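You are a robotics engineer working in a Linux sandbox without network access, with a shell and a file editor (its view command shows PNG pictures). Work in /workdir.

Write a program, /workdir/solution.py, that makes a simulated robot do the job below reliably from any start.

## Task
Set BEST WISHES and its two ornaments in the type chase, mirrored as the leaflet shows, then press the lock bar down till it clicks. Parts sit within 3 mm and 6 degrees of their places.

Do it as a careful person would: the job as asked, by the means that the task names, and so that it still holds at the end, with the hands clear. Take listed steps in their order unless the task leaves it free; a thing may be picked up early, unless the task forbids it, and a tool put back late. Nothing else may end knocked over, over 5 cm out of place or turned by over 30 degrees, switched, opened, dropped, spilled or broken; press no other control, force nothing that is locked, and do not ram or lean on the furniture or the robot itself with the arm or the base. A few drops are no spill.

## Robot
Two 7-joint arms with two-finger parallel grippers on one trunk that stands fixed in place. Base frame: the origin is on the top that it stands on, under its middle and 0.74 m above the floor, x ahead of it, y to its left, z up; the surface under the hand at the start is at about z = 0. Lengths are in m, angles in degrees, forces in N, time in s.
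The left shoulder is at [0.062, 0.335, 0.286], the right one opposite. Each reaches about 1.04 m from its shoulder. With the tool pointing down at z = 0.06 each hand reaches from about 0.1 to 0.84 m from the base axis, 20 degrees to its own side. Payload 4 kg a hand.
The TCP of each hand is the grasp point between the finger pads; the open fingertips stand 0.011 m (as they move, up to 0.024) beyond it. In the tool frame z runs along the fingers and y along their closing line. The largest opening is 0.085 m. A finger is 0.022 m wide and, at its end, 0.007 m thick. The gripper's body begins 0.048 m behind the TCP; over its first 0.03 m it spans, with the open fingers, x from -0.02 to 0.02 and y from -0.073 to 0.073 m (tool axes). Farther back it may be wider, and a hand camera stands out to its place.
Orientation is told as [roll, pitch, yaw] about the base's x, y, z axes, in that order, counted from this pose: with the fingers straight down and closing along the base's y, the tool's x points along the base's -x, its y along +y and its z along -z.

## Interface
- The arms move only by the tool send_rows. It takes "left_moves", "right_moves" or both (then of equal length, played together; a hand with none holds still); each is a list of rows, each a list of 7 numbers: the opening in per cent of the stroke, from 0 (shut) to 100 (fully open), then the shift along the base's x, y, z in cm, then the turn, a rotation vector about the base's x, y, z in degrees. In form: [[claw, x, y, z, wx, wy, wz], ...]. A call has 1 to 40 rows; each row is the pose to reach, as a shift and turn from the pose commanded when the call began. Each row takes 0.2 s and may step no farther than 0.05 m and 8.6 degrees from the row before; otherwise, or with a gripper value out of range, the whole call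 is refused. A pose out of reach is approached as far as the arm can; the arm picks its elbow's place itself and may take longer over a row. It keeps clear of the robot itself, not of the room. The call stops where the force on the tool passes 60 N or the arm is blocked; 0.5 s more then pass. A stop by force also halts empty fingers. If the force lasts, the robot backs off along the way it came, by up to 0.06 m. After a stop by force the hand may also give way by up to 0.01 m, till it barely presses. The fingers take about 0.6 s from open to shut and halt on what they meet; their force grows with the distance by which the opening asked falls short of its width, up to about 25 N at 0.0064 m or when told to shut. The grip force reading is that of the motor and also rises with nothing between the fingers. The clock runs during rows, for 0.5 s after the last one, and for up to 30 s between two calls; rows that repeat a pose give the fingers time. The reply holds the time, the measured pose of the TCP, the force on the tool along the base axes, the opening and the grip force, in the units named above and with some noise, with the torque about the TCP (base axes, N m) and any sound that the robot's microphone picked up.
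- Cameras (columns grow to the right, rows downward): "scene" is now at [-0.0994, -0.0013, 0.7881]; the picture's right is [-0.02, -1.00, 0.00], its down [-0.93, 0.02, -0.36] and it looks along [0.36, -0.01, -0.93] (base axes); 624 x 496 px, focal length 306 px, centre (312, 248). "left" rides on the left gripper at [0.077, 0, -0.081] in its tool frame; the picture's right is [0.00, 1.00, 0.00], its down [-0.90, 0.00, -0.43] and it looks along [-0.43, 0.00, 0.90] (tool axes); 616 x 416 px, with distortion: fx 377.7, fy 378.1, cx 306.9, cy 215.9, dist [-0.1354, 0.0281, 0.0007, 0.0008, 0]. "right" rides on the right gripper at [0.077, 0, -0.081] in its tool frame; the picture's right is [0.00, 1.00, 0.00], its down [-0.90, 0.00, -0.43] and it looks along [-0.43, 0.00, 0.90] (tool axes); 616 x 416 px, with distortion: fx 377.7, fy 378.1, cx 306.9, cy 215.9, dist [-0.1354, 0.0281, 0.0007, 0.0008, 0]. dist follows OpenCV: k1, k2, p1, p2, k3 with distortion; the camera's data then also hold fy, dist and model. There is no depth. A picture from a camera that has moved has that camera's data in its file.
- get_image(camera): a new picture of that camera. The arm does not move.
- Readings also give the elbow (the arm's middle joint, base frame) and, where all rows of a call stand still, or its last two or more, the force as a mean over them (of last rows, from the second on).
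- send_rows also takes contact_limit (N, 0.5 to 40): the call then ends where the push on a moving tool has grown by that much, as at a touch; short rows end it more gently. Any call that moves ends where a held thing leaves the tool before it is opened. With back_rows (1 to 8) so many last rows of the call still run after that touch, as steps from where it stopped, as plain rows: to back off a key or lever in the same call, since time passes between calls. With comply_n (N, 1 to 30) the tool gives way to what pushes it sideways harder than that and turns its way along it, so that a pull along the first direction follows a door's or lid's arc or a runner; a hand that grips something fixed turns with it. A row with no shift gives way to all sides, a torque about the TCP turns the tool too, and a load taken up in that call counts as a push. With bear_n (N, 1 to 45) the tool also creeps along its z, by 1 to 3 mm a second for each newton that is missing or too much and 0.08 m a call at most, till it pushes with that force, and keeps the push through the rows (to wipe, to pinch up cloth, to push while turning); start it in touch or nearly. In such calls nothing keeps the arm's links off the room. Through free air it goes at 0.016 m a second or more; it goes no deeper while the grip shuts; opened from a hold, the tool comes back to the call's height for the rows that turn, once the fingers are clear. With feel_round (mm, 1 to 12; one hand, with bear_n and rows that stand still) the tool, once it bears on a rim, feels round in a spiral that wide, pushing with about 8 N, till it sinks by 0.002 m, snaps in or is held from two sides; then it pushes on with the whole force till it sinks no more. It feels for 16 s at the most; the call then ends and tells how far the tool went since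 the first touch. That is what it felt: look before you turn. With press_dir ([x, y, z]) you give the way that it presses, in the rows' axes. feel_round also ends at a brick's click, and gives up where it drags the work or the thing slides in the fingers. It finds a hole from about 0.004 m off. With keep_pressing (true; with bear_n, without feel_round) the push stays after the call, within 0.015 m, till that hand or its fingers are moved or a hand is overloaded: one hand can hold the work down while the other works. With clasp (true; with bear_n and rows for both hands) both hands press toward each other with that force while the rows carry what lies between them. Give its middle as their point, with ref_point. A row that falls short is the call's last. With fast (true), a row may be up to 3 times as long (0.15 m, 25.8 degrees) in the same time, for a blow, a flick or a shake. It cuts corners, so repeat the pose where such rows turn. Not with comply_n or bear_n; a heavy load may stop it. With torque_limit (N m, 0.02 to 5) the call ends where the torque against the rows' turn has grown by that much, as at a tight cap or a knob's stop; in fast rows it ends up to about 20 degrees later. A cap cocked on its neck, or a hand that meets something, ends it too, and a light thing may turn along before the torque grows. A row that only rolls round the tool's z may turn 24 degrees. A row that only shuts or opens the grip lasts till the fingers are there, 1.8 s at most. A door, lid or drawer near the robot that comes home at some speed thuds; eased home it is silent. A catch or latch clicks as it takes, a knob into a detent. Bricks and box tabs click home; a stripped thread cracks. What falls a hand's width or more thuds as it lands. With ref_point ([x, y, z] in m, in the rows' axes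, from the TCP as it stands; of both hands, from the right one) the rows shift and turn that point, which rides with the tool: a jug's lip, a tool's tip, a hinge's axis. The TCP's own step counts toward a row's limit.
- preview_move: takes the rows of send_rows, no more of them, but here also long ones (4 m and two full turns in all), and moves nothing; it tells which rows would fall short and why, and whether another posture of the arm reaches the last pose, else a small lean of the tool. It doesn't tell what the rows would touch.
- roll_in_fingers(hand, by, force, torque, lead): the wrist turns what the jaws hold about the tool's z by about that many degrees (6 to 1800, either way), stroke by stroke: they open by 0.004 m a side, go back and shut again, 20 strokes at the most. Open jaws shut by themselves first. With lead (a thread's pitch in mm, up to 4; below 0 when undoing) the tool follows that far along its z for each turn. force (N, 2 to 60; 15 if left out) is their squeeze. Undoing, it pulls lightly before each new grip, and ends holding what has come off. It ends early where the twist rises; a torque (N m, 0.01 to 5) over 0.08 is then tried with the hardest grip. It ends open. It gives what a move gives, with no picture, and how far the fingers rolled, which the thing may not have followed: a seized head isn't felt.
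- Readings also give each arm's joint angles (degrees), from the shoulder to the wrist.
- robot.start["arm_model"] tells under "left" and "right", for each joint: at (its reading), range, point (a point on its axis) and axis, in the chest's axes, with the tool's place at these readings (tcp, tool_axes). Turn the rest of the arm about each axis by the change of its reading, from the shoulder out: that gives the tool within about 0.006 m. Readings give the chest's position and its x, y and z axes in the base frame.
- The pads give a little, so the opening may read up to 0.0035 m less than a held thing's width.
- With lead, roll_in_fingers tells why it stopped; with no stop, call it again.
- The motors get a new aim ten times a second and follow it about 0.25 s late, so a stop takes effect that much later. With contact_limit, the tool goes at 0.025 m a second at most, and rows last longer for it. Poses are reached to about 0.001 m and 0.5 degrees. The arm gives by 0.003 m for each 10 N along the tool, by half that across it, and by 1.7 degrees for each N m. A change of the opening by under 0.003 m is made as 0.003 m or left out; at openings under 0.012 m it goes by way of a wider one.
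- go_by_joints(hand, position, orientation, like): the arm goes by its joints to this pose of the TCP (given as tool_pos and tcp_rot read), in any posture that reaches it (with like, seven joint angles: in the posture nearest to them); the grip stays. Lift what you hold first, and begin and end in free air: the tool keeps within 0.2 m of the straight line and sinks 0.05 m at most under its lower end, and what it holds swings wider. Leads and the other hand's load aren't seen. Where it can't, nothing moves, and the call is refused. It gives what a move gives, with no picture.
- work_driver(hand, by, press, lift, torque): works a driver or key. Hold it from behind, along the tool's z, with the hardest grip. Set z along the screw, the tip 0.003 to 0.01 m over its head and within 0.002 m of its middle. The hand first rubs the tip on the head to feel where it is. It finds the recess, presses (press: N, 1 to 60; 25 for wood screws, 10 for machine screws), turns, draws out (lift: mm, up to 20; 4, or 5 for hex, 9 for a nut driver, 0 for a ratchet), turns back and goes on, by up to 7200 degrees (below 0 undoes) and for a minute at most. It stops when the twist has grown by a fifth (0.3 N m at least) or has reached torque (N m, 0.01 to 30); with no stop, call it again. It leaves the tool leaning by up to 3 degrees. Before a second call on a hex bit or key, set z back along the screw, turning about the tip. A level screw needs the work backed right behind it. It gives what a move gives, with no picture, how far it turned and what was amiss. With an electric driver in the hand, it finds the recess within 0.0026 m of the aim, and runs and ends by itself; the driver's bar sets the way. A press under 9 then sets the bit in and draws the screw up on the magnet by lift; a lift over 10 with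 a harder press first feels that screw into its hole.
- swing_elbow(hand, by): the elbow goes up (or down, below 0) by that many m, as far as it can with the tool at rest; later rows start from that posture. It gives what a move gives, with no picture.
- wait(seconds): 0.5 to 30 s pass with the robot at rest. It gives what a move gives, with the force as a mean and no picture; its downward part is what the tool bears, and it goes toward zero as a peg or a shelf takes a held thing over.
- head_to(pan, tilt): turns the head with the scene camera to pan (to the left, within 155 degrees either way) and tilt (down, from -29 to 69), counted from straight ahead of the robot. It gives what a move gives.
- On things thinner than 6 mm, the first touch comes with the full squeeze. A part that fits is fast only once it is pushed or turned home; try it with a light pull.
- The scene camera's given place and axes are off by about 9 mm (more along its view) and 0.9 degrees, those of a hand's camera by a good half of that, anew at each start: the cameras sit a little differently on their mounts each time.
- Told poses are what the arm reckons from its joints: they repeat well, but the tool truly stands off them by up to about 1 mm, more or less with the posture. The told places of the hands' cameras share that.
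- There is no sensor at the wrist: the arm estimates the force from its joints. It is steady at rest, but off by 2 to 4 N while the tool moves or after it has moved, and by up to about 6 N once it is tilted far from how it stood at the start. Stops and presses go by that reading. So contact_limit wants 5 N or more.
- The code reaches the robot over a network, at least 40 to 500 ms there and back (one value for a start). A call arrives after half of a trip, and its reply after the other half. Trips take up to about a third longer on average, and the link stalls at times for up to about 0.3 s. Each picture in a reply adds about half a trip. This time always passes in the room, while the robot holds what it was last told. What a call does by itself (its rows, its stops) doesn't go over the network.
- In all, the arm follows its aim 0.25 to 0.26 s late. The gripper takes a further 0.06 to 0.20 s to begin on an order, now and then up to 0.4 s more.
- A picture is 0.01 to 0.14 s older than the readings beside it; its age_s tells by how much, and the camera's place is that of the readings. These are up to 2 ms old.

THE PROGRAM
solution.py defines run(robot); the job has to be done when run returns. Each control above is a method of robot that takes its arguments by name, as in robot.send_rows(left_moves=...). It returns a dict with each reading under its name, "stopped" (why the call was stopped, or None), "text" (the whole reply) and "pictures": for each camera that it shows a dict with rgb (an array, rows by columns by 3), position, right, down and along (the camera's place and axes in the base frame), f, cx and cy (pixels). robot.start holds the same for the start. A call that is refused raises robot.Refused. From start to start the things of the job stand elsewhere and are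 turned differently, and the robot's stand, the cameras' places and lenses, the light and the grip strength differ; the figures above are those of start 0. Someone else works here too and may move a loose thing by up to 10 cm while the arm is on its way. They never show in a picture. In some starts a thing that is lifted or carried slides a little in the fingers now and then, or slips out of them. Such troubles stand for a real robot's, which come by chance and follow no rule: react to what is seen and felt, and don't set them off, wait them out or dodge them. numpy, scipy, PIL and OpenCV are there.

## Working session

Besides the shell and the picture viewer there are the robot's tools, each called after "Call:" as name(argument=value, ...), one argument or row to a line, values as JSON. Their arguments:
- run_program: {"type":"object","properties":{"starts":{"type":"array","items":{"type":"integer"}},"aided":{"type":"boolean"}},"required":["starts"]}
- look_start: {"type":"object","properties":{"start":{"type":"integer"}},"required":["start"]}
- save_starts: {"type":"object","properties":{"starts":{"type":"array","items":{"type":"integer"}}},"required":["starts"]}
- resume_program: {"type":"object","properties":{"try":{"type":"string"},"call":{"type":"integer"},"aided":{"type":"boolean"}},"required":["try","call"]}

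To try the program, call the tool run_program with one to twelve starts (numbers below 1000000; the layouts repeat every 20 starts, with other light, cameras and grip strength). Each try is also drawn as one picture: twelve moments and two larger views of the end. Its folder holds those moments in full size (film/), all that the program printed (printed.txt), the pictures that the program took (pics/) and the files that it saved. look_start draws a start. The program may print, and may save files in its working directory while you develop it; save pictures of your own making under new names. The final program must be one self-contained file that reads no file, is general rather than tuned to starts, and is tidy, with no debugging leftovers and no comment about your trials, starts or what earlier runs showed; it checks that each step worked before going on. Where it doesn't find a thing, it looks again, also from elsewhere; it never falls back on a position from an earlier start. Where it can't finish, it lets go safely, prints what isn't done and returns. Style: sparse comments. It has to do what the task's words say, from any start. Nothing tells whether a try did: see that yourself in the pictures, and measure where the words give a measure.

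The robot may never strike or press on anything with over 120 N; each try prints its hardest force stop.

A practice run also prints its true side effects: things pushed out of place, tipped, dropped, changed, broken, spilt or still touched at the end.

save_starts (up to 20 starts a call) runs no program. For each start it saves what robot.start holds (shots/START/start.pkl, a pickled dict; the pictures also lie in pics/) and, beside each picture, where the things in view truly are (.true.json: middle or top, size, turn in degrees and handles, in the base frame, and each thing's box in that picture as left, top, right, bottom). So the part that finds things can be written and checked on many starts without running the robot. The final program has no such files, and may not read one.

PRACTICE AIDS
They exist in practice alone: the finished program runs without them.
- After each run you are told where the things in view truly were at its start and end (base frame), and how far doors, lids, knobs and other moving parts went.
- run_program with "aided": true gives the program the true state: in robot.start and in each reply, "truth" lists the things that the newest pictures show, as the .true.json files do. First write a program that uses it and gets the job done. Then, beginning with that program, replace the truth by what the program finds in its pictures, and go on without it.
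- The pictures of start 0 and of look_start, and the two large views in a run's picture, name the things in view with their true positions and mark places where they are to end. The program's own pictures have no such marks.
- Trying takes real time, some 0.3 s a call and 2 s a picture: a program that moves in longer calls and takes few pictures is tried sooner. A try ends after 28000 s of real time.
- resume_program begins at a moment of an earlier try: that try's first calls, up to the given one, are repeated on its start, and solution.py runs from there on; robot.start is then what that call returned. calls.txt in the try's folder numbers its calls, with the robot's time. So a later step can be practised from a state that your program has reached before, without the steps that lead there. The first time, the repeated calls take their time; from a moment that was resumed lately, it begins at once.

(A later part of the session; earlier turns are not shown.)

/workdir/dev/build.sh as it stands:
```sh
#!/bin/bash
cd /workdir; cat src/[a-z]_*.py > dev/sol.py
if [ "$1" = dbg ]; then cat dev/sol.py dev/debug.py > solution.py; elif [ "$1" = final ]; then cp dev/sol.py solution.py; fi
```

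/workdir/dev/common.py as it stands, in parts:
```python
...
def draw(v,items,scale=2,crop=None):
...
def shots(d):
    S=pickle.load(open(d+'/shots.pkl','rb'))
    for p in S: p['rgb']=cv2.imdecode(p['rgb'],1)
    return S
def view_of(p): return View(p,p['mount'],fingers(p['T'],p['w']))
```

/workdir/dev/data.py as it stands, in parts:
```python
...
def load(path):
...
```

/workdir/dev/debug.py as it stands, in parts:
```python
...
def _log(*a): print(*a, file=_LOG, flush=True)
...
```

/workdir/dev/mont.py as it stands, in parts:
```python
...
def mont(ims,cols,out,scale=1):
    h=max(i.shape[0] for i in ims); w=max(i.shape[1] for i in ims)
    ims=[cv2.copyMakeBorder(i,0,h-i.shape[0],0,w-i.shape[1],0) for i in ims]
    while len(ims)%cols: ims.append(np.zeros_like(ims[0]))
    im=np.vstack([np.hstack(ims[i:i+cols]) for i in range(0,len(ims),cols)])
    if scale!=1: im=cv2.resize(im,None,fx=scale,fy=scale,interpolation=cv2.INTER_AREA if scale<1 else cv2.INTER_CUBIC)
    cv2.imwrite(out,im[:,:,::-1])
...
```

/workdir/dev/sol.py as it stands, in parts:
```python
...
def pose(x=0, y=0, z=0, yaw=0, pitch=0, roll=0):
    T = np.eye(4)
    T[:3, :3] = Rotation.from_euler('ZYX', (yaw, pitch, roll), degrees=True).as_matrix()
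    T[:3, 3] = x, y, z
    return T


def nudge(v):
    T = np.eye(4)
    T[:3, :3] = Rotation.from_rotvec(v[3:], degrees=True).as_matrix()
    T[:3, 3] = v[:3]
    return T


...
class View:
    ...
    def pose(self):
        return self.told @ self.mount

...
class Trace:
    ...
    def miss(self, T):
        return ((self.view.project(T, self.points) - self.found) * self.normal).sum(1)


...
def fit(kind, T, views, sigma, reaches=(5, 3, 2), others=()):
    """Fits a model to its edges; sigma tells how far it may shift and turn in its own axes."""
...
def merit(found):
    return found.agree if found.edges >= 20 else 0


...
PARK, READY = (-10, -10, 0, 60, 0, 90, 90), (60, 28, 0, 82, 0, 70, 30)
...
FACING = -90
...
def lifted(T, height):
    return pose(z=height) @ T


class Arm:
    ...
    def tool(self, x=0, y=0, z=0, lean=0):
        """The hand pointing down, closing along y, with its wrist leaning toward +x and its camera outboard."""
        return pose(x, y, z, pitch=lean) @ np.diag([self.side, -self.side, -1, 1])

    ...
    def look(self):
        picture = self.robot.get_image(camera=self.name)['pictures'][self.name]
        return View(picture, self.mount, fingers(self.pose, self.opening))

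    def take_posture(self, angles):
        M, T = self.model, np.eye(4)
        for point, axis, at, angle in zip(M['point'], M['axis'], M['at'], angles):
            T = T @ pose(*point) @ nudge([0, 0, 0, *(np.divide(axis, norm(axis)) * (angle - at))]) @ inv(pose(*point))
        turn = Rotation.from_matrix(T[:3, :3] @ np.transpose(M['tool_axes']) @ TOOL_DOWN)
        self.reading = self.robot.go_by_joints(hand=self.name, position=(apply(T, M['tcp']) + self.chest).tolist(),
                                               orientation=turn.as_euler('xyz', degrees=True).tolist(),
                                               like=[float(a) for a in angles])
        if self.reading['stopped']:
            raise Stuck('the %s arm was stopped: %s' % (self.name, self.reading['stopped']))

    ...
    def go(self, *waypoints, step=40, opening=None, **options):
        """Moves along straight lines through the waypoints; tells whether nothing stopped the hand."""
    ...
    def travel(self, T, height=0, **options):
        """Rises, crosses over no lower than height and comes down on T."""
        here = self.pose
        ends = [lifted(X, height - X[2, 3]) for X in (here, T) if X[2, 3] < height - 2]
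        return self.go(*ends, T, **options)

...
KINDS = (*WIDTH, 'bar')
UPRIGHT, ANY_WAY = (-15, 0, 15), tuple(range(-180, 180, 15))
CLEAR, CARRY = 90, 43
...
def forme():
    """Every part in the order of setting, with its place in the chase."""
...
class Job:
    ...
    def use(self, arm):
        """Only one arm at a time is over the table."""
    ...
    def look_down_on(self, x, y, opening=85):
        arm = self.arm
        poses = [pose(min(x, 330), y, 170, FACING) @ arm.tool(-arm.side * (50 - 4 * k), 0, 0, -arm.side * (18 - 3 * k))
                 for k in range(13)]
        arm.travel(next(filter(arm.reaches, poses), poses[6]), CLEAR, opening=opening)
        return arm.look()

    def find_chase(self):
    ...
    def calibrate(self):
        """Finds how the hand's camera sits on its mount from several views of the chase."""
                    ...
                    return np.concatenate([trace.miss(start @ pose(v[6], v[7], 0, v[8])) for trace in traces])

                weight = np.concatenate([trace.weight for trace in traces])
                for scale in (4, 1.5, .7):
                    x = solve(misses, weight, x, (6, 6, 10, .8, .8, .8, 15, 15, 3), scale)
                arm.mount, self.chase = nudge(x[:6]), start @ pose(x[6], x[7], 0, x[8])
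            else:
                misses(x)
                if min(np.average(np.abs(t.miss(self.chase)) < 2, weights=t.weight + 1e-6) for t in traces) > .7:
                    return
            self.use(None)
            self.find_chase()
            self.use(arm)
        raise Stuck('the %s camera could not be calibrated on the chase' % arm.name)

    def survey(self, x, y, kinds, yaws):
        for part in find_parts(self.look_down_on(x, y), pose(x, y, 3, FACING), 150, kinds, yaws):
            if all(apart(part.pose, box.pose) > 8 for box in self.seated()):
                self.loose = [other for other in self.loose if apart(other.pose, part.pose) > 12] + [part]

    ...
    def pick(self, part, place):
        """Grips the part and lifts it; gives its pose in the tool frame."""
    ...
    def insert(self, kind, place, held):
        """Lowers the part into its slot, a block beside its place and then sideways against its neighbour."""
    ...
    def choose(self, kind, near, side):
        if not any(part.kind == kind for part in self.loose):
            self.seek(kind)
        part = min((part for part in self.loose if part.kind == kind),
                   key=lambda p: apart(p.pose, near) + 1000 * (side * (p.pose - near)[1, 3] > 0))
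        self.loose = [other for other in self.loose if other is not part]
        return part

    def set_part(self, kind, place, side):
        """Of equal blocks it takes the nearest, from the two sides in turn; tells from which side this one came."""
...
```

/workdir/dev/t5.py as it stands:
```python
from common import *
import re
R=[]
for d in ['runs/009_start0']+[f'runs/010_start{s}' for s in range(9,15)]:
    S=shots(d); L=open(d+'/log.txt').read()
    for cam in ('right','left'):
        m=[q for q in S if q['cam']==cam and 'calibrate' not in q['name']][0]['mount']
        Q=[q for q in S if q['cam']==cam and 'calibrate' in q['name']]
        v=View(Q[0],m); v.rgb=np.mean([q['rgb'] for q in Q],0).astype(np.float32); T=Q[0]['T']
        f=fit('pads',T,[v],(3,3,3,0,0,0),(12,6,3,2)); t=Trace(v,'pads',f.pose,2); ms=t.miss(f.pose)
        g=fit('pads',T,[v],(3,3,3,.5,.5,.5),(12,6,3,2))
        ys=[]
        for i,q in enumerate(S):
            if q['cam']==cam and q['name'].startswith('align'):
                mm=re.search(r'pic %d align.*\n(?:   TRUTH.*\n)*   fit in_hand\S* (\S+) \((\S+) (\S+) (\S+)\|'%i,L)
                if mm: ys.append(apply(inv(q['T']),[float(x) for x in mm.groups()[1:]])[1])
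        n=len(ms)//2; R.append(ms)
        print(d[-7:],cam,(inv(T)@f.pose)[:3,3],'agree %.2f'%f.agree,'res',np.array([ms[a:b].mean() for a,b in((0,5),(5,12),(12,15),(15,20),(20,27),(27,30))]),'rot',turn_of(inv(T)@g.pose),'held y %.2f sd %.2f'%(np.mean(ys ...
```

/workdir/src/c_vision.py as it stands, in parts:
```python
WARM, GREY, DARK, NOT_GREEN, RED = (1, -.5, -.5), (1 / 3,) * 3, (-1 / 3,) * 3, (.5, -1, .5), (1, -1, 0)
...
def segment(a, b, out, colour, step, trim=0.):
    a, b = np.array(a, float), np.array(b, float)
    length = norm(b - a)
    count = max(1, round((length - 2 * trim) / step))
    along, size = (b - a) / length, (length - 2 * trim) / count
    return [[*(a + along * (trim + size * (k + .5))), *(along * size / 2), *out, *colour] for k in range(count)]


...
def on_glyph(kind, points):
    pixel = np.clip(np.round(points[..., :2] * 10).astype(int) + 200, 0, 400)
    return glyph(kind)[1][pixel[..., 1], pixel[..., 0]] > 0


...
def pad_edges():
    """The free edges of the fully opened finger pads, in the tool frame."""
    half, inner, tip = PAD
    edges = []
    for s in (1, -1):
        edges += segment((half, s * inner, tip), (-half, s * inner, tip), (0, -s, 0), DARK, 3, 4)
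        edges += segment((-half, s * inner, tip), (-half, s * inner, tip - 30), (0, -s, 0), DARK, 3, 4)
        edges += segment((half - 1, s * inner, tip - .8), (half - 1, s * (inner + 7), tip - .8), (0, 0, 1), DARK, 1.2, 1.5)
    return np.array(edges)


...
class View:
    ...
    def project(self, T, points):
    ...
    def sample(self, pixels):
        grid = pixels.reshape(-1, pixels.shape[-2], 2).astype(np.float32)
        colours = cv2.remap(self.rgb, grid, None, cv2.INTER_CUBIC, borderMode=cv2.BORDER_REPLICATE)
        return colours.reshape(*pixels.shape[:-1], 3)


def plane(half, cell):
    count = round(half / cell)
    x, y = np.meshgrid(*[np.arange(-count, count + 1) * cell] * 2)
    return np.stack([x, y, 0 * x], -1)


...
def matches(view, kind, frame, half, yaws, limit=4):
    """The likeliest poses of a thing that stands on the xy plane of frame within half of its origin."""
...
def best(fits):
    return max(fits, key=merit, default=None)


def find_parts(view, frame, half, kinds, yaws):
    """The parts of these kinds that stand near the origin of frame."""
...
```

View /workdir/pics/o.png

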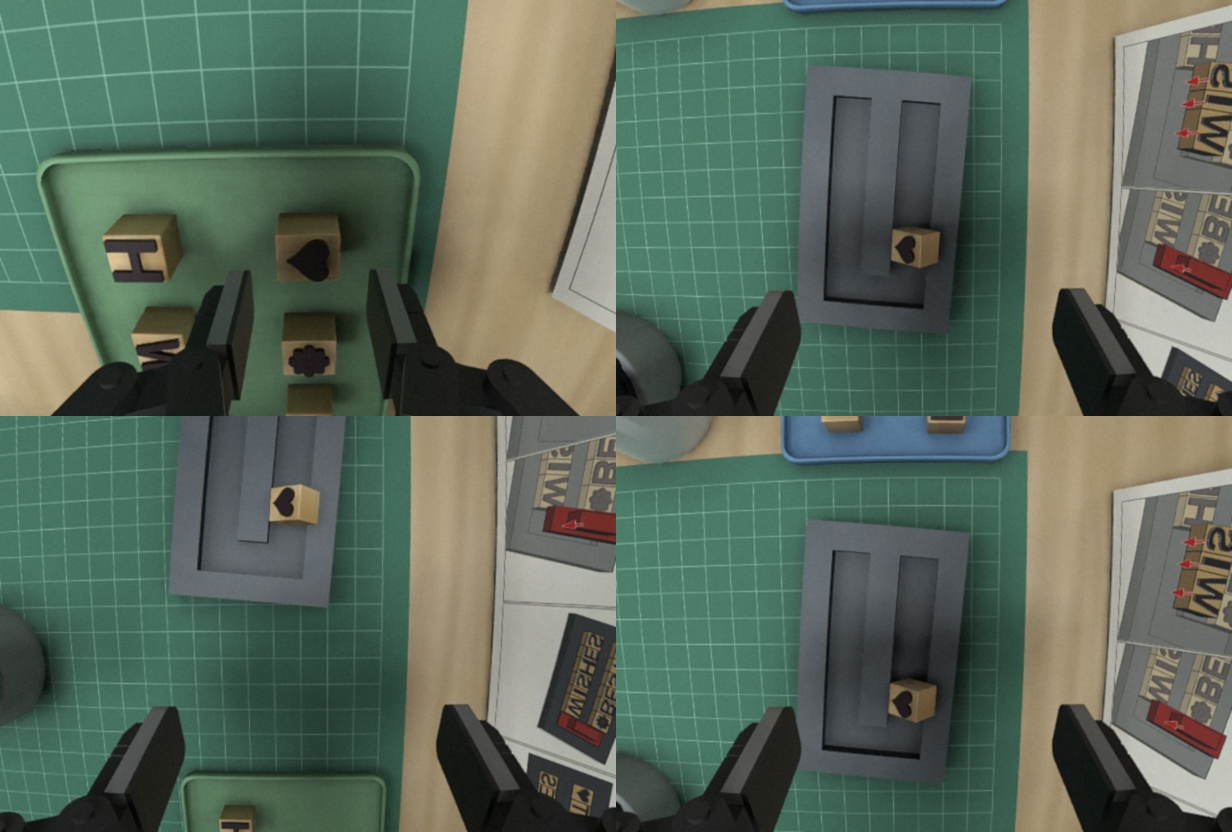

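```bash
cd /workdir && cp -r src dev/src_v1 && python - <<'E'
import re
p='src/c_vision.py'; s=open(p).read()
s=s.replace("        edges += segment((half - 1, s * inner, tip - .8), (half - 1, s * (inner + 7), tip - .8), (0, 0, 1), DARK, 1.2, 1.5)\n","")
open(p,'w').write(s)
E
dev/build.sh; cd dev; sed -i "s/((0,5),(5,12),(12,15),(15,20),(20,27),(27,30))/((0,5),(5,12),(12,17),(17,24))/" t5.py; python t5.py; python - <<'E'
from common import *
S=shots('../runs/010_start14')
print(S[21]['truth'][0]); print([t for t in S[21]['truth'] if 'heart' in t['name']])
import pickle
st=pickle.load(open('../shots/0/start.pkl','rb')); print(st['arm_model']['left']['range'], st['arm_model']['right']['range'])
E
```

```text
{'name': 'type chase', 'centre': [0.227, 0.138, 0.01], 'size': [0.18, 0.11, 0.02], 'yaw': -95.0, 'tilt': 0, 'foot_top_z': [0.0, 0.02]}
[{'name': 'heart ornament block', 'centre': [0.251, 0.11, 0.026], 'size': [0.022, 0.025, 0.023], 'yaw': -94.0, 'tilt': 37, 'foot_top_z': [0.009, 0.043]}]
[[-175.0, 175.0], [-126.0, 126.0], [-175.0, 175.0], [2.0, 145.0], [-175.0, 175.0], [-117.0, 117.0], [-175.0, 175.0]] [[-175.0, 175.0], [-126.0, 126.0], [-175.0, 175.0], [2.0, 145.0], [-175.0, 175.0], [-117.0, 117.0], [-175.0, 175.0]]Traceback (most recent call last):
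  File "/workdir/dev/t5.py", line 5, in <module>
    S=shots(d); L=open(d+'/log.txt').read()
  File "/workdir/dev/common.py", line 24, in shots
    S=pickle.load(open(d+'/shots.pkl','rb'))
                  ~~~~^^^^^^^^^^^^^^^^^^^^^
FileNotFoundError: [Errno 2] No such file or directory: 'runs/009_start0/shots.pkl'
```

View /workdir/runs/010_start14/film/04_112s.png

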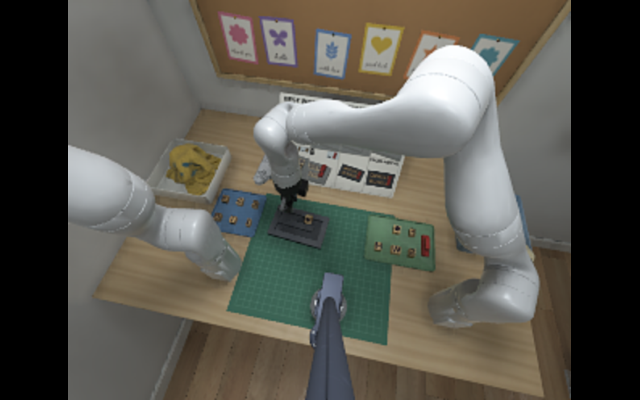

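```bash
cd /workdir && python dev/t5.py
```

```text
_start0 right [2.02 0.5  0.01] agree 1.00 res [-0.01  0.01  0.03 -0.01] rot [0.02 0.01 0.02] held y 0.15 sd 0.14
_start0 left [-0.39 -0.32  0.13] agree 1.00 res [ 0.12 -0.09 -0.12  0.08] rot [-0.05  0.01  0.06] held y -0.35 sd 0.18
_start9 right [-0.89  1.94  0.29] agree 1.00 res [-0.2   0.13  0.2  -0.14] rot [ 0.08  0.01 -0.09] held y 1.49 sd 0.14
_start9 left [ 1.22 -0.28  0.79] agree 1.00 res [ 0.12 -0.08 -0.12  0.08] rot [-0.06 -0.01  0.04] held y 0.03 sd 0.14
start10 right [ 0.93 -2.54  1.48] agree 1.00 res [-0.15  0.09  0.14 -0.1 ] rot [ 0.06  0.   -0.06] 
start10 left [ 0.17  0.88 -0.19] agree 1.00 res [ 0.1  -0.08 -0.04  0.06] rot [-0.04 -0.    0.04] 
start11 right [0.83 2.73 0.07] agree 1.00 res [-0.17  0.12  0.16 -0.11] rot [ 0.06 -0.   -0.09] held y 2.28 sd 0.32
start11 left [ 0.6  -0.5   0.18] agree 1.00 res [-0.02  0.02  0.02 -0.01] rot [-0.   -0.01 -0.02] held y -0.42 sd 0.11
start12 right [ 0.26 -2.09  0.02] agree 1.00 res [-0.06  0.03  0.07 -0.04] rot [ 0.05 -0.   -0.  ] held y -2.18 sd 0.20
start12 left [-0.07  0.58 -0.08] agree 1.00 res [-0.13  0.09  0.13 -0.09] rot [ 0.06 -0.   -0.07] held y 0.66 sd 0.09
start13 right [ 1.13  0.5  -0.28] agree 1.00 res [ 0.18 -0.11 -0.18  0.12] rot [-0.07  0.01  0.09] held y 0.74 sd 0.21
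start13 left [ 0.24 -0.51 -0.07] agree 1.00 res [-0.02  0.02  0.02 -0.01] rot [ 0.01  0.   -0.01] held y -0.48 sd 0.22
start14 right [ 1.76 -0.94 -0.05] agree 1.00 res [-0.17  0.11  0.17 -0.1 ] rot [ 0.06 -0.   -0.08] 
start14 left [-0.64 -0.49  0.2 ] agree 1.00 res [ 0.02 -0.01 -0.03  0.02] rot [-0.02  0.01 -0.  ] 
```

```bash
cd /workdir && python - <<'E'
p='src/e_job.py'; s=open(p).read()
s=s.replace("""                if min(np.average(np.abs(t.miss(self.chase)) < 2, weights=t.weight + 1e-6) for t in traces) > .7:
                    return
""","""                if min(np.average(np.abs(t.miss(self.chase)) < 2, weights=t.weight + 1e-6) for t in traces) > .7:
                    return arm.centre_on_pads([trace.view for trace in traces])
""")
open(p,'w').write(s)
p='src/d_arm.py'; s=open(p).read()
s=s.replace("""    def take_posture(""","""    def centre_on_pads(self, views):
        \"\"\"Shifts the camera's mount so that the open pads are seen where they are. The last view is of this pose.\"\"\"
        view = views[-1]
        view.rgb, view.hand = np.mean([v.rgb for v in views], 0), []
        pads = fit('pads', self.pose, [view], (3, 3, 3, 0, 0, 0), (12, 6, 3, 2))
        if merit(pads) > .8:
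            self.mount = inv(view.told) @ self.pose @ inv(pads.pose) @ view.pose

    def take_posture(""")
open(p,'w').write(s)
E
cat > dev/drop1.py <<'E'

# ======== data collection: parts dropped on purpose ========
def _work(self):
    for arm in reversed(self.arms):
        here = arm.pose
        arm.travel(pose(min(0, 330 - here[0, 3]), 0, max(0, 360 - here[2, 3])) @ here)
        arm.take_posture(PARK)
    self.find_chase()
    rng = np.random.default_rng(int(abs(self.chase[0, 3] * 100)))
    for arm in self.arms:
        self.use(arm)
        self.calibrate()
        for y in (80, 220, 360):
            self.survey(260, -arm.side * y, KINDS, UPRIGHT)
    a = self.arm
    for rows in ([[100, 0, 0, 0, 0, 0, 0], [100, 0, 10, -5, 40, 0, 0], [100, 0, 10, -5, 0, 0, 90]], [[100, 0, 0, 0, 0, 0, 150], [100, 0, 0, 0, 0, 0, 290], [100, 90, 0, 0, 0, 0, 290]]):
        r = self.robot.preview_move(**{a.name + '_moves': rows}); _log('PREVIEW', {k: v for k, v in r.items()})
    side = 0
    for kind, place in forme()[:3]:
        side = self.set_part(kind, place, side)
        self.done.append((kind, place))
    cases = []
    for n, (kind, place) in enumerate(forme()[3:]):
        part = self.choose(kind, self.chase, 0)
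        held = self.pick(part, place)
        if held is None: continue
        arm = self.arm; here = arm.pose @ held; goal = self.chase @ lifted(place, 33)
        u = rng.choice([rng.uniform(.05, .7), rng.uniform(.7, 1)])
        X = here.copy(); X[:3, 3] += u * (goal - here)[:3, 3]
        v = rng.normal(size=3); v[2] = 0; v *= rng.choice([0, 20, 35]) / norm(v)
        X = lifted(X, 12 if v.any() else 0) @ nudge([0, 0, 0, *v])
        Y = X.copy(); Y[:3, 3] -= (goal - here)[:3, 3] / norm((goal - here)[:3, 3]) * 70
        arm.go(Y @ inv(held), step=25)
        d = (X - Y)[:3, 3] / 10
        arm.reading = self.robot.send_rows(**{arm.name + '_moves': [[0 if k < 2 else 100, *(d * k / 3.5).tolist(), 0, 0, 0] for k in range(1, 6)]}); arm.claw = 100
        first = len(_SHOTS)
        self.look_down_on(*X[:2, 3])
        ts = [t for t in _SHOTS[-1]['truth'] if ('bar' if kind == 'bar' else kind.lower() + ' ' + ('block' if len(kind) == 1 else 'ornament')) in t['name']]
        if not ts: continue
        t = min(ts, key=lambda t: norm(np.array(t['centre'][:2]) * 1e3 - X[:2, 3])); c = np.array(t['centre']) * 1e3
        for yaw, along, lean in ((-65, 25, 0), (0, 25, 0), (65, 25, 0), (0, -110, -28)):
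            arm.travel(pose(*c[:2], 0, FACING + yaw) @ arm.tool(arm.side * along, 0, 90, arm.side * lean), CLEAR)
            arm.look()
        cases.append(dict(kind=kind, first=first, truth=t, drop=X, chase=self.chase, known=[(p.kind, p.pose) for p in self.loose] + [(k, self.chase @ p) for k, p in self.done], others=[(q['kind'], q['truth']) for q in cases]))
    _pk.dump(cases, open('cases.pkl', 'wb'))
    self.use(None)
Job.work = _work
E
dev/build.sh; cat dev/sol.py dev/debug.py dev/drop1.py > solution.py; python -c "import solution"
```

```text
(no output)
```

Call:
run_program(
  starts=[0,3,10,14],
  aided=true,
)

```text
start 0: the program ran to its end; ended at 399 s after 249 calls; force stops 0; side effects: none; picture: runs/011_start0/film.png
truly, at the start (base frame, m): type chase middle [0.217, 0.145, 0.01], turned -98.0 degrees; heart ornament block middle [0.275, -0.125, 0.016], turned -90.0 degrees; letter t block middle [0.205, 0.357, 0.016], turned -90.0 degrees; letter s block middle [0.205, -0.23, 0.016], turned -90.0 degrees; letter e block middle [0.275, 0.303, 0.016], turned -90.0 degrees; letter b block middle [0.205, 0.411, 0.016], turned -90.0 degrees; daisy ornament block middle [0.275, -0.18, 0.016], turned -90.0 degrees; letter s block middle [0.275, 0.357, 0.016], turned -90.0 degrees; letter e block middle [0.275, -0.23, 0.016], turned -90.0 degrees; letter h block middle [0.205, -0.125, 0.016], turned -90.0 degrees; letter s block middle [0.275, 0.411, 0.016], turned -90.0 degrees; letter i block middle [0.205, 0.303, 0.016], turned -90.0 degrees; letter w block middle [0.205, -0.18, 0.016], turned -90.0 degrees; lock bar middle [0.24, -0.274, 0.02], turned -90.0 degrees; type leaflet middle [0.515, 0.066, 0.133], turned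 -98.0 degrees; linen tub middle [0.35, -0.47, 0.035], turned -90.0 degrees
truly, at the end (base frame, m): type chase middle [0.217, 0.145, 0.01], turned -98.0 degrees; heart ornament block middle [0.248, 0.201, 0.022], turned -98.0 degrees; letter t block middle [0.246, 0.181, 0.022], turned -98.0 degrees; letter s block middle [0.243, 0.163, 0.022], turned -98.0 degrees; letter e block middle [0.214, 0.361, 0.016], turned -92.0 degrees; letter b block middle [0.223, 0.253, 0.012], turned -89.0 degrees; daisy ornament block middle [0.27, -0.148, 0.015], turned 92.0 degrees; letter s block middle [0.275, 0.357, 0.016], turned -90.0 degrees; letter e block middle [0.212, 0.136, 0.032], turned -90.0 degrees; letter h block middle [0.09, -0.083, 0.013], turned -46.0 degrees; letter s block middle [0.254, 0.324, 0.014], turned -144.0 degrees; letter i block middle [0.19, 0.307, 0.016], turned -106.0 degrees; letter w block middle [0.195, 0.033, 0.015], turned -47.0 degrees; lock bar middle [0.233, -0.223, 0.02], turned -89.0 degrees
The forme is set and the bar has clicked.

start 3: the program ran to its end; ended at 482 s after 314 calls; force stops 0; side effects: none; picture: runs/011_start3/film.png
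truly, at the start (base frame, m): type chase middle [0.233, 0.084, 0.01], turned -62.0 degrees; heart ornament block middle [0.275, -0.175, 0.016], turned -90.0 degrees; letter t block middle [0.205, 0.307, 0.016], turned -90.0 degrees; letter s block middle [0.205, -0.28, 0.016], turned -90.0 degrees; letter e block middle [0.275, 0.253, 0.016], turned -90.0 degrees; letter b block middle [0.205, 0.361, 0.016], turned -90.0 degrees; daisy ornament block middle [0.275, -0.23, 0.016], turned -90.0 degrees; letter s block middle [0.275, 0.307, 0.016], turned -90.0 degrees; letter e block middle [0.275, -0.28, 0.016], turned -90.0 degrees; letter h block middle [0.205, -0.175, 0.016], turned -90.0 degrees; letter s block middle [0.275, 0.361, 0.016], turned -90.0 degrees; letter i block middle [0.205, 0.253, 0.016], turned -90.0 degrees; letter w block middle [0.205, -0.23, 0.016], turned -90.0 degrees; lock bar middle [0.24, -0.324, 0.02], turned -90.0 degrees; type leaflet middle [0.505, 0.005, 0.133], turned -90.0 degrees; cream napkin middle [0.313, -0.531, 0.028], its own corners [[0.417, -0.483, 0.015], [0.416, -0.555, 0.005], [0.216, -0.599, 0.049], [0.282, -0.457, 0.005]], 28% lying open
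truly, at the end (base frame, m): type chase middle [0.233, 0.084, 0.01], turned -62.0 degrees; heart ornament block middle [0.225, 0.148, 0.022], turned -62.0 degrees; letter t block middle [0.234, 0.13, 0.022], turned -62.0 degrees; letter s block middle [0.243, 0.114, 0.022], turned -62.0 degrees; letter e block middle [0.342, 0.205, 0.012], turned -12.0 degrees; letter b block middle [0.277, 0.28, 0.014], turned -127.0 degrees; daisy ornament block middle [0.28, -0.236, 0.015], turned 178.0 degrees; letter s block middle [0.251, 0.269, 0.017], turned 17.0 degrees; letter e block middle [0.137, -0.03, 0.009], turned -9.0 degrees; letter h block middle [0.219, -0.156, 0.016], turned -87.0 degrees; letter s block middle [0.264, 0.207, 0.013], turned -91.0 degrees; letter i block middle [0.156, 0.21, 0.007], turned 19.0 degrees; letter w block middle [0.189, -0.096, 0.012], turned 137.0 degrees; lock bar middle [0.248, -0.201, 0.02], turned -86.0 degrees
The forme is set and the bar has clicked.

start 10: the program ran to its end; ended at 411 s after 266 calls; force stops 0; side effects: none; picture: runs/011_start10/film.png
truly, at the start (base frame, m): type chase middle [0.224, 0.146, 0.01], turned -101.0 degrees; heart ornament block middle [0.275, -0.125, 0.016], turned -90.0 degrees; letter t block middle [0.202, 0.352, 0.016], turned -87.0 degrees; letter s block middle [0.205, -0.23, 0.016], turned -90.0 degrees; letter e block middle [0.274, 0.302, 0.016], turned -87.0 degrees; letter b block middle [0.199, 0.406, 0.016], turned -87.0 degrees; daisy ornament block middle [0.275, -0.18, 0.016], turned -90.0 degrees; letter s block middle [0.272, 0.356, 0.016], turned -87.0 degrees; letter e block middle [0.275, -0.23, 0.016], turned -90.0 degrees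; letter h block middle [0.205, -0.125, 0.016], turned -90.0 degrees; letter s block middle [0.269, 0.41, 0.016], turned -87.0 degrees; letter i block middle [0.205, 0.298, 0.016], turned -87.0 degrees; letter w block middle [0.205, -0.18, 0.016], turned -90.0 degrees; lock bar middle [0.24, -0.274, 0.02], turned -90.0 degrees; type leaflet middle [0.491, 0.047, 0.133], turned -83.0 degrees; green type tray middle [0.24, -0.195, 0.006], turned -90.0 degrees
truly, at the end (base frame, m): type chase middle [0.224, 0.146, 0.01], turned -101.0 degrees; heart ornament block middle [0.258, 0.2, 0.022], turned -101.0 degrees; letter t block middle [0.254, 0.18, 0.022], turned -101.0 degrees; letter s block middle [0.251, 0.162, 0.022], turned -101.0 degrees; letter e block middle [0.258, 0.328, 0.016], turned -90.0 degrees; letter b block middle [0.233, 0.37, 0.016], turned -89.0 degrees; daisy ornament block middle [0.25, -0.048, 0.012], turned -156.0 degrees; letter s block middle [0.272, 0.356, 0.016], turned -87.0 degrees; letter e block middle [0.231, 0.086, 0.023], turned -82.0 degrees; letter h block middle [0.194, 0.106, 0.026], turned -110.0 degrees; letter s block middle [0.267, 0.401, 0.016], turned -61.0 degrees; letter i block middle [0.218, 0.253, 0.007], turned -4.0 degrees; letter w block middle [0.216, 0.021, 0.013], turned 179.0 degrees; lock bar middle [0.23, -0.031, 0.016], turned -67.0 degrees
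The forme is set and the bar has clicked.

start 14: the program ran to its end; ended at 466 s after 300 calls; force stops 0; side effects: none; picture: runs/011_start14/film.png
truly, at the start (base frame, m): type chase middle [0.227, 0.138, 0.01], turned -95.0 degrees; heart ornament block middle [0.275, -0.125, 0.016], turned -90.0 degrees; letter t block middle [0.205, 0.357, 0.016], turned -90.0 degrees; letter s block middle [0.205, -0.23, 0.016], turned -90.0 degrees; letter e block middle [0.275, 0.303, 0.016], turned -90.0 degrees; letter b block middle [0.205, 0.411, 0.016], turned -90.0 degrees; daisy ornament block middle [0.275, -0.18, 0.016], turned -90.0 degrees; letter s block middle [0.275, 0.357, 0.016], turned -90.0 degrees; letter e block middle [0.275, -0.23, 0.016], turned -90.0 degrees; letter h block middle [0.205, -0.125, 0.016], turned -90.0 degrees; letter s block middle [0.275, 0.411, 0.016], turned -90.0 degrees; letter i block middle [0.205, 0.303, 0.016], turned -90.0 degrees; letter w block middle [0.205, -0.18, 0.016], turned -90.0 degrees; lock bar middle [0.24, -0.274, 0.02], turned -90.0 degrees; linen tub middle [0.35, -0.47, 0.035], turned -90.0 degrees; cream napkin middle [0.313, -0.481, 0.028], its own corners [[0.417, -0.433, 0.015], [0.416, -0.505, 0.005], [0.216, -0.549, 0.049], [0.282, -0.407, 0.005]], 28% lying open
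truly, at the end (base frame, m): type chase middle [0.227, 0.138, 0.01], turned -95.0 degrees; heart ornament block middle [0.256, 0.196, 0.022], turned -95.0 degrees; letter t block middle [0.255, 0.176, 0.022], turned -95.0 degrees; letter s block middle [0.252, 0.157, 0.022], turned -95.0 degrees; letter e block middle [0.319, 0.243, 0.009], turned -97.0 degrees; letter b block middle [0.208, 0.164, 0.025], turned -93.0 degrees; daisy ornament block middle [0.266, -0.004, 0.012], turned -89.0 degrees; letter s block middle [0.237, 0.379, 0.017], turned 148.0 degrees; letter e block middle [0.255, -0.114, 0.013], turned 4.0 degrees; letter h block middle [0.192, -0.104, 0.015], turned -107.0 degrees; letter s block middle [0.259, 0.359, 0.017], turned 116.0 degrees; letter i block middle [0.226, 0.298, 0.011], turned 105.0 degrees; letter w block middle [0.176, -0.013, 0.012], turned -91.0 degrees; lock bar middle [0.223, -0.057, 0.016], turned -84.0 degrees
The forme is set and the bar has clicked.
```

```bash
cd /workdir && grep PREVIEW runs/011_start0/log.txt | cut -c1-1200; python - <<'E'
import sys; sys.path.insert(0,'dev')
from common import *
ims=[]
for s in (0,3,10,14):
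    d=f'runs/011_start{s}'; S=shots(d); C=pickle.load(open(d+'/cases.pkl','rb'))
    print(s,[(c['kind'],c['truth']['tilt']) for c in C])
    for c in C:
        v=view_of(S[c['first']+2]); uv=v.project(np.eye(4),np.array(c['truth']['centre'])*1e3)
        ims.append(draw(v,[],1,(*uv,75)))
mont(ims,10,'pics/o.png')
E
```

```text
PREVIEW {'stopped': None, 'text': 'every row is in reach', 'every row is in reach': '', 'truth': [{'name': 'type chase', 'centre': [0.217, 0.145, 0.01], 'size': [0.18, 0.11, 0.02], 'yaw': -98.0, 'tilt': 0, 'foot_top_z': [0.0, 0.02]}, {'name': 'heart ornament block', 'centre': [0.275, -0.125, 0.016], 'size': [0.022, 0.025, 0.023], 'yaw': -90.0, 'tilt': 0, 'foot_top_z': [0.004, 0.027]}, {'name': 'letter t block', 'centre': [0.205, 0.357, 0.016], 'size': [0.018, 0.025, 0.023], 'yaw': -90.0, 'tilt': 0, 'foot_top_z': [0.004, 0.027]}, {'name': 'letter s block', 'centre': [0.205, -0.23, 0.016], 'size': [0.019, 0.025, 0.023], 'yaw': -90.0, 'tilt': 0, 'foot_top_z': [0.004, 0.027]}, {'name': 'letter e block', 'centre': [0.275, 0.303, 0.016], 'size': [0.018, 0.025, 0.023], 'yaw': -90.0, 'tilt': 0, 'foot_top_z': [0.004, 0.027]}, {'name': 'letter b block', 'centre': [0.205, 0.411, 0.016], 'size': [0.02, 0.025, 0.023], 'yaw': -90.0, 'tilt': 0, 'foot_top_z': [0.004, 0.027]}, {'name': 'daisy ornament block', 'centre': [0.275, -0.18, 0.016], 'size': [0.022, 0.025, 0.023], 'yaw': -90.0, 'tilt': 0, 'foot_top_z': [0.004, 0.027]}, {'name': 'letter s block', 'centre': [0.275, 0.357, 0.016], 'size': [0.0
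PREVIEW {'stopped': None, 'text': 'left hand would fall short: row 1, 2, 3 (row 1: joint 4 at its end (1 is at the shoulder); short by 0.002 m and 17.0 degrees; no clear posture reaches the last pose from here)', 'left hand would fall short': 'row 1, 2, 3 (row 1: joint 4 at its end (1 is at the shoulder); short by 0.002 m and 17.0 degrees; no clear posture reaches the last pose from here)', 'truth': [{'name': 'type chase', 'centre': [0.217, 0.145, 0.01], 'size': [0.18, 0.11, 0.02], 'yaw': -98.0, 'tilt': 0, 'foot_top_z': [0.0, 0.02]}, {'name': 'heart ornament block', 'centre': [0.275, -0.125, 0.016], 'size': [0.022, 0.025, 0.023], 'yaw': -90.0, 'tilt': 0, 'foot_top_z': [0.004, 0.027]}, {'name': 'letter t block', 'centre': [0.205, 0.357, 0.016], 'size': [0.018, 0.025, 0.023], 'yaw': -90.0, 'tilt': 0, 'foot_top_z': [0.004, 0.027]}, {'name': 'letter s block', 'centre': [0.205, -0.23, 0.016], 'size': [0.019, 0.025, 0.023], 'yaw': -90.0, 'tilt': 0, 'foot_top_z': [0.004, 0.027]}, {'name': 'letter e block', 'centre': [0.275, 0.303, 0.016], 'size': [0.018, 0.025, 0.023], 'yaw': -90.0, 'tilt': 0, 'foot_top_z': [0.004, 0.027]}, {'name': 'letter b block', 'centre': [0.205, 0.411, 0.016], 'size
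0 [('B', 0), ('daisy', 90), ('E', 0), ('H', 90), ('S', 0), ('W', 90), ('bar', 0)]
3 [('E', 0), ('B', 90), ('daisy', 90), ('S', 0), ('E', 90), ('H', 0), ('S', 0), ('I', 90), ('W', 0), ('bar', 0)]
10 [('B', 0), ('daisy', 180), ('E', 57), ('H', 35), ('S', 0), ('I', 90), ('W', 90), ('bar', 0)]
14 [('E', 90), ('B', 160), ('daisy', 0), ('S', 90), ('E', 90), ('H', 90), ('S', 0), ('I', 90), ('W', 0), ('bar', 0)]
```

View /workdir/pics/o.png

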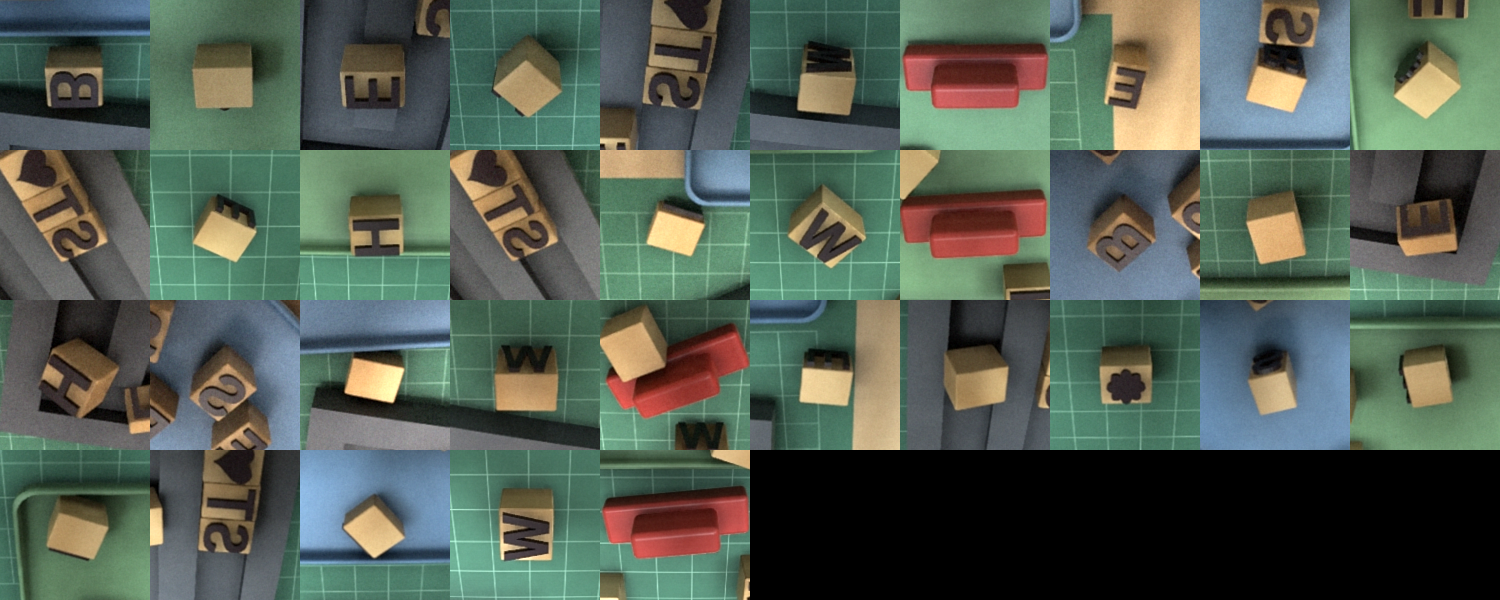

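```bash
cd /workdir && python - <<'E'
import sys; sys.path.insert(0,'dev')
from common import *
ims=[]
for s,i,k in ((3,0,0),(10,5,0),(14,0,2)):
    d=f'runs/011_start{s}'; S=shots(d); C=pickle.load(open(d+'/cases.pkl','rb'))
    p=S[C[i]['first']+k]; rgb=cv2.GaussianBlur(p['rgb'].astype(np.float32),(0,0),1); r,g,b=np.moveaxis(rgb,-1,0)
    ch=(r-b)/(r+b+10)
    ims+= [p['rgb'],cv2.applyColorMap(np.clip(ch*500,0,255).astype(np.uint8),cv2.COLORMAP_TURBO)[:,:,::-1]]
mont(ims,2,'pics/o.png',.9)
E
```

```text
(no output)
```

View /workdir/pics/o.png

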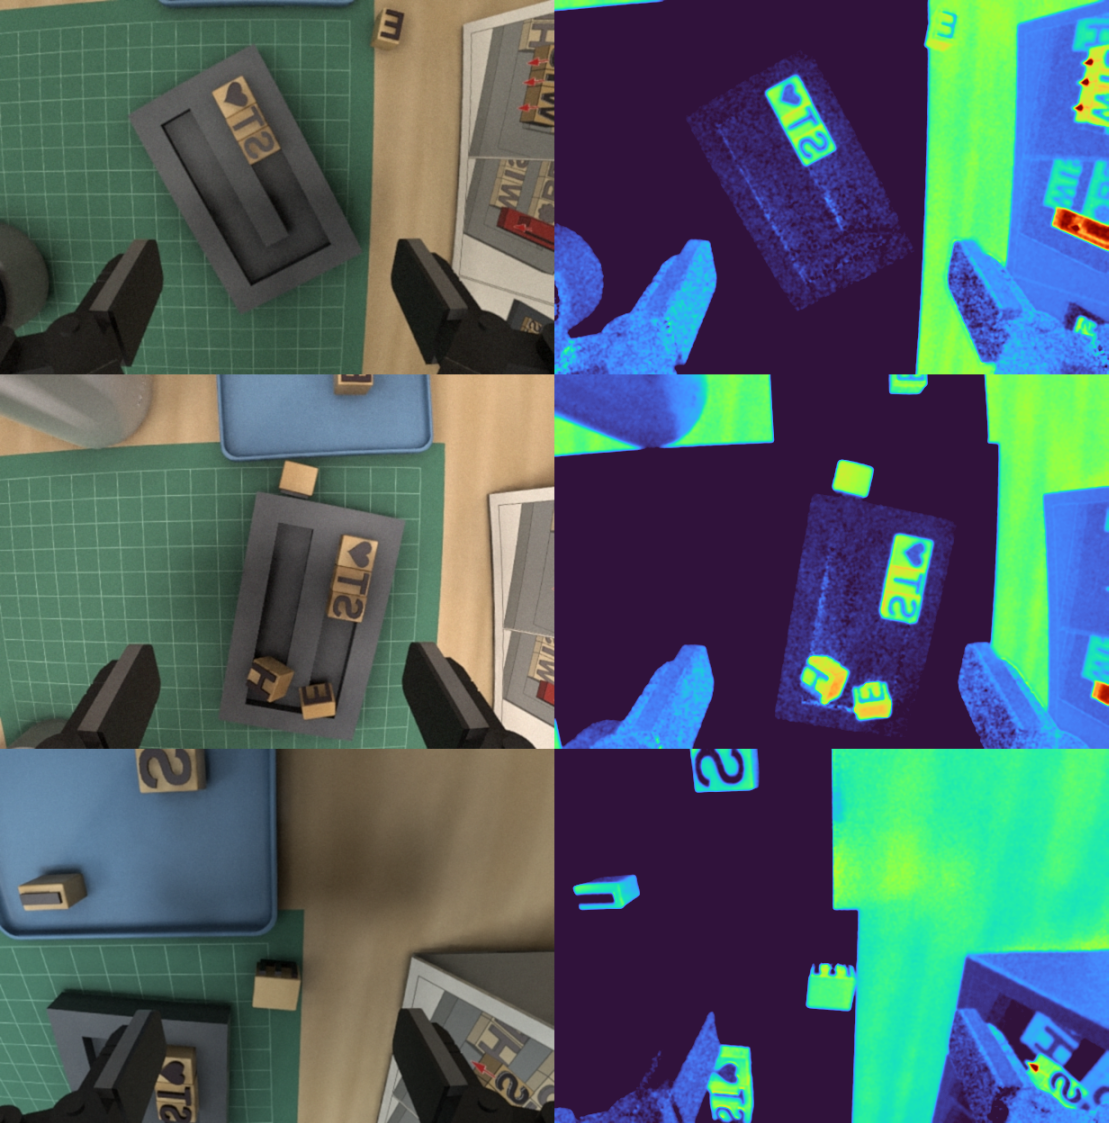

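```bash
cd /workdir && python - <<'E'
import sys,glob; sys.path.insert(0,'dev')
from common import *
for d in sorted(glob.glob('runs/00[89]_*')+glob.glob('runs/010_*')):
    S=shots(d); out=[]
    for cam in ('right','left'):
        Q=[q for q in S if q['cam']==cam and 'calibrate' in q['name']][:1]+[q for q in S if q['cam']==cam and 'survey' in q['name']][2:3]
        m=[q for q in S if q['cam']==cam and 'calibrate' not in q['name']][0]['mount']
        v=View(Q[0],m); c=best(fit('chase',T,[v],(8,8,2,.5,.5,5),(12,6,3,2)) for _,T in matches(v,'chase',pose(240,100,0,-90),130,tuple(range(-60,61,6)),2))
        col=np.median(v.sample(v.project(c.pose,np.array([[(x,y,20) for x in range(-80,81,10) for y in (-45,0,45)]])))[0],0)
        v=View(Q[1],m); P=find_parts(v,pose(260,330 if cam=='right' else -200,3,-90),150,('S','E','T','B','W'),(0,))
        P=find_parts(v,pose(260,330 if cam=='right' else -300,3,-90),150,('S','E','T','B','W'),(0,))
        w=[]
        for p in P:
            g=plane(6,1).reshape(-1,3)*(1,1.7,1)+(0,0,21); ok=~np.any([on_glyph(p.kind,g+(a,b,0)) for a in(-1,1) for b in (-1,1)],0)
            w.append(np.median(v.sample(v.project(p.pose,g[ok][None]))[0],0))
        w=np.median(w,0) if w else np.ones(3)
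        f=lambda c:'%.2f/%.2f(%d)'%((c[0]-c[2])/(c[0]+c[2]+10),(c[0]-c[1])/(c[0]+c[1]+10),c[1])
        out.append('chase '+f(col)+' wood '+f(w))
    print(d[-7:],' | '.join(out))
E
```

```text
Traceback (most recent call last):
  File "<stdin>", line 4, in <module>
  File "/workdir/dev/common.py", line 25, in shots
    for p in S: p['rgb']=cv2.imdecode(p['rgb'],1)
                                      ~^^^^^^^
TypeError: list indices must be integers or slices, not str
```

```bash
cd /workdir && cat > dev/t6.py <<'E'
import sys,glob; sys.path.insert(0,'dev')
from common import *
for d in sorted(glob.glob('runs/009_*')+glob.glob('runs/01[01]_*')):
    S=shots(d); out=[]
    for cam in ('right','left'):
        Q=[q for q in S if q['cam']==cam and 'calibrate' in q['name']][:1]+[q for q in S if q['cam']==cam and 'survey' in q['name']][2:3]
        m=[q for q in S if q['cam']==cam and 'calibrate' not in q['name']][0]['mount']
        v=View(Q[0],m); c=best(fit('chase',T,[v],(8,8,2,.5,.5,5),(12,6,3,2)) for _,T in matches(v,'chase',pose(240,100,0,-90),130,tuple(range(-60,61,6)),2))
        col=np.median(v.sample(v.project(c.pose,np.array([[(x,y,20) for x in range(-80,81,10) for y in (-45,0,45)]])))[0],0)
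        v=View(Q[1],m)
        P=find_parts(v,pose(260,330 if cam=='right' else -300,3,-90),150,('S','E','T','B','W'),(0,))
        w=[]
        for p in P:
            g=plane(6,1).reshape(-1,3)*(1,1.7,1)+(0,0,21); ok=~np.any([on_glyph(p.kind,g+(a,b,0)) for a in(-1,1) for b in (-1,1)],0)
            w.append(np.median(v.sample(v.project(p.pose,g[ok][None]))[0],0))
        w=np.median(w,0) if w else np.ones(3)
        f=lambda c:'%.2f/%.2f(%d)'%((c[0]-c[2])/(c[0]+c[2]+10),(c[0]-c[1])/(c[0]+c[1]+10),c[1])
        out.append('chase '+f(col)+' wood '+f(w))
    print(d[-7:],' | '.join(out))
E
python dev/t6.py
```

```text
_start0 chase -0.09/-0.05(62) wood 0.18/0.06(66) | chase -0.09/-0.05(57) wood 0.16/0.05(97)
start10 chase 0.02/0.02(65) wood 0.27/0.11(90) | chase -0.01/0.01(54) wood 0.23/0.09(118)
start11 chase -0.04/-0.01(77) wood 0.22/0.09(109) | chase -0.08/-0.03(53) wood 0.16/0.07(114)
start12 chase -0.03/-0.01(73) wood 0.21/0.08(81) | chase 0.01/0.00(56) wood 0.24/0.10(92)
start13 chase 0.00/-0.01(76) wood 0.21/0.07(87) | chase -0.01/-0.01(65) wood 0.21/0.08(110)
start14 chase -0.05/-0.04(67) wood 0.19/0.07(80) | chase -0.05/-0.03(74) wood 0.19/0.07(129)
_start9 chase -0.06/-0.02(75) wood 0.20/0.08(79) | chase -0.06/-0.01(51) wood 0.17/0.07(108)
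_start0 chase -0.08/-0.04(61) wood 0.16/0.06(66) | chase -0.09/-0.05(56) wood 0.16/0.05(100)
start10 chase 0.02/0.01(66) wood 0.26/0.10(89) | chase -0.01/-0.01(55) wood 0.22/0.09(117)
start14 chase -0.05/-0.03(65) wood 0.19/0.07(78) | chase -0.06/-0.03(74) wood 0.19/0.07(134)
_start3 chase 0.01/0.00(82) wood 0.23/0.09(72) | chase -0.04/-0.04(66) wood 0.21/0.06(93)
```

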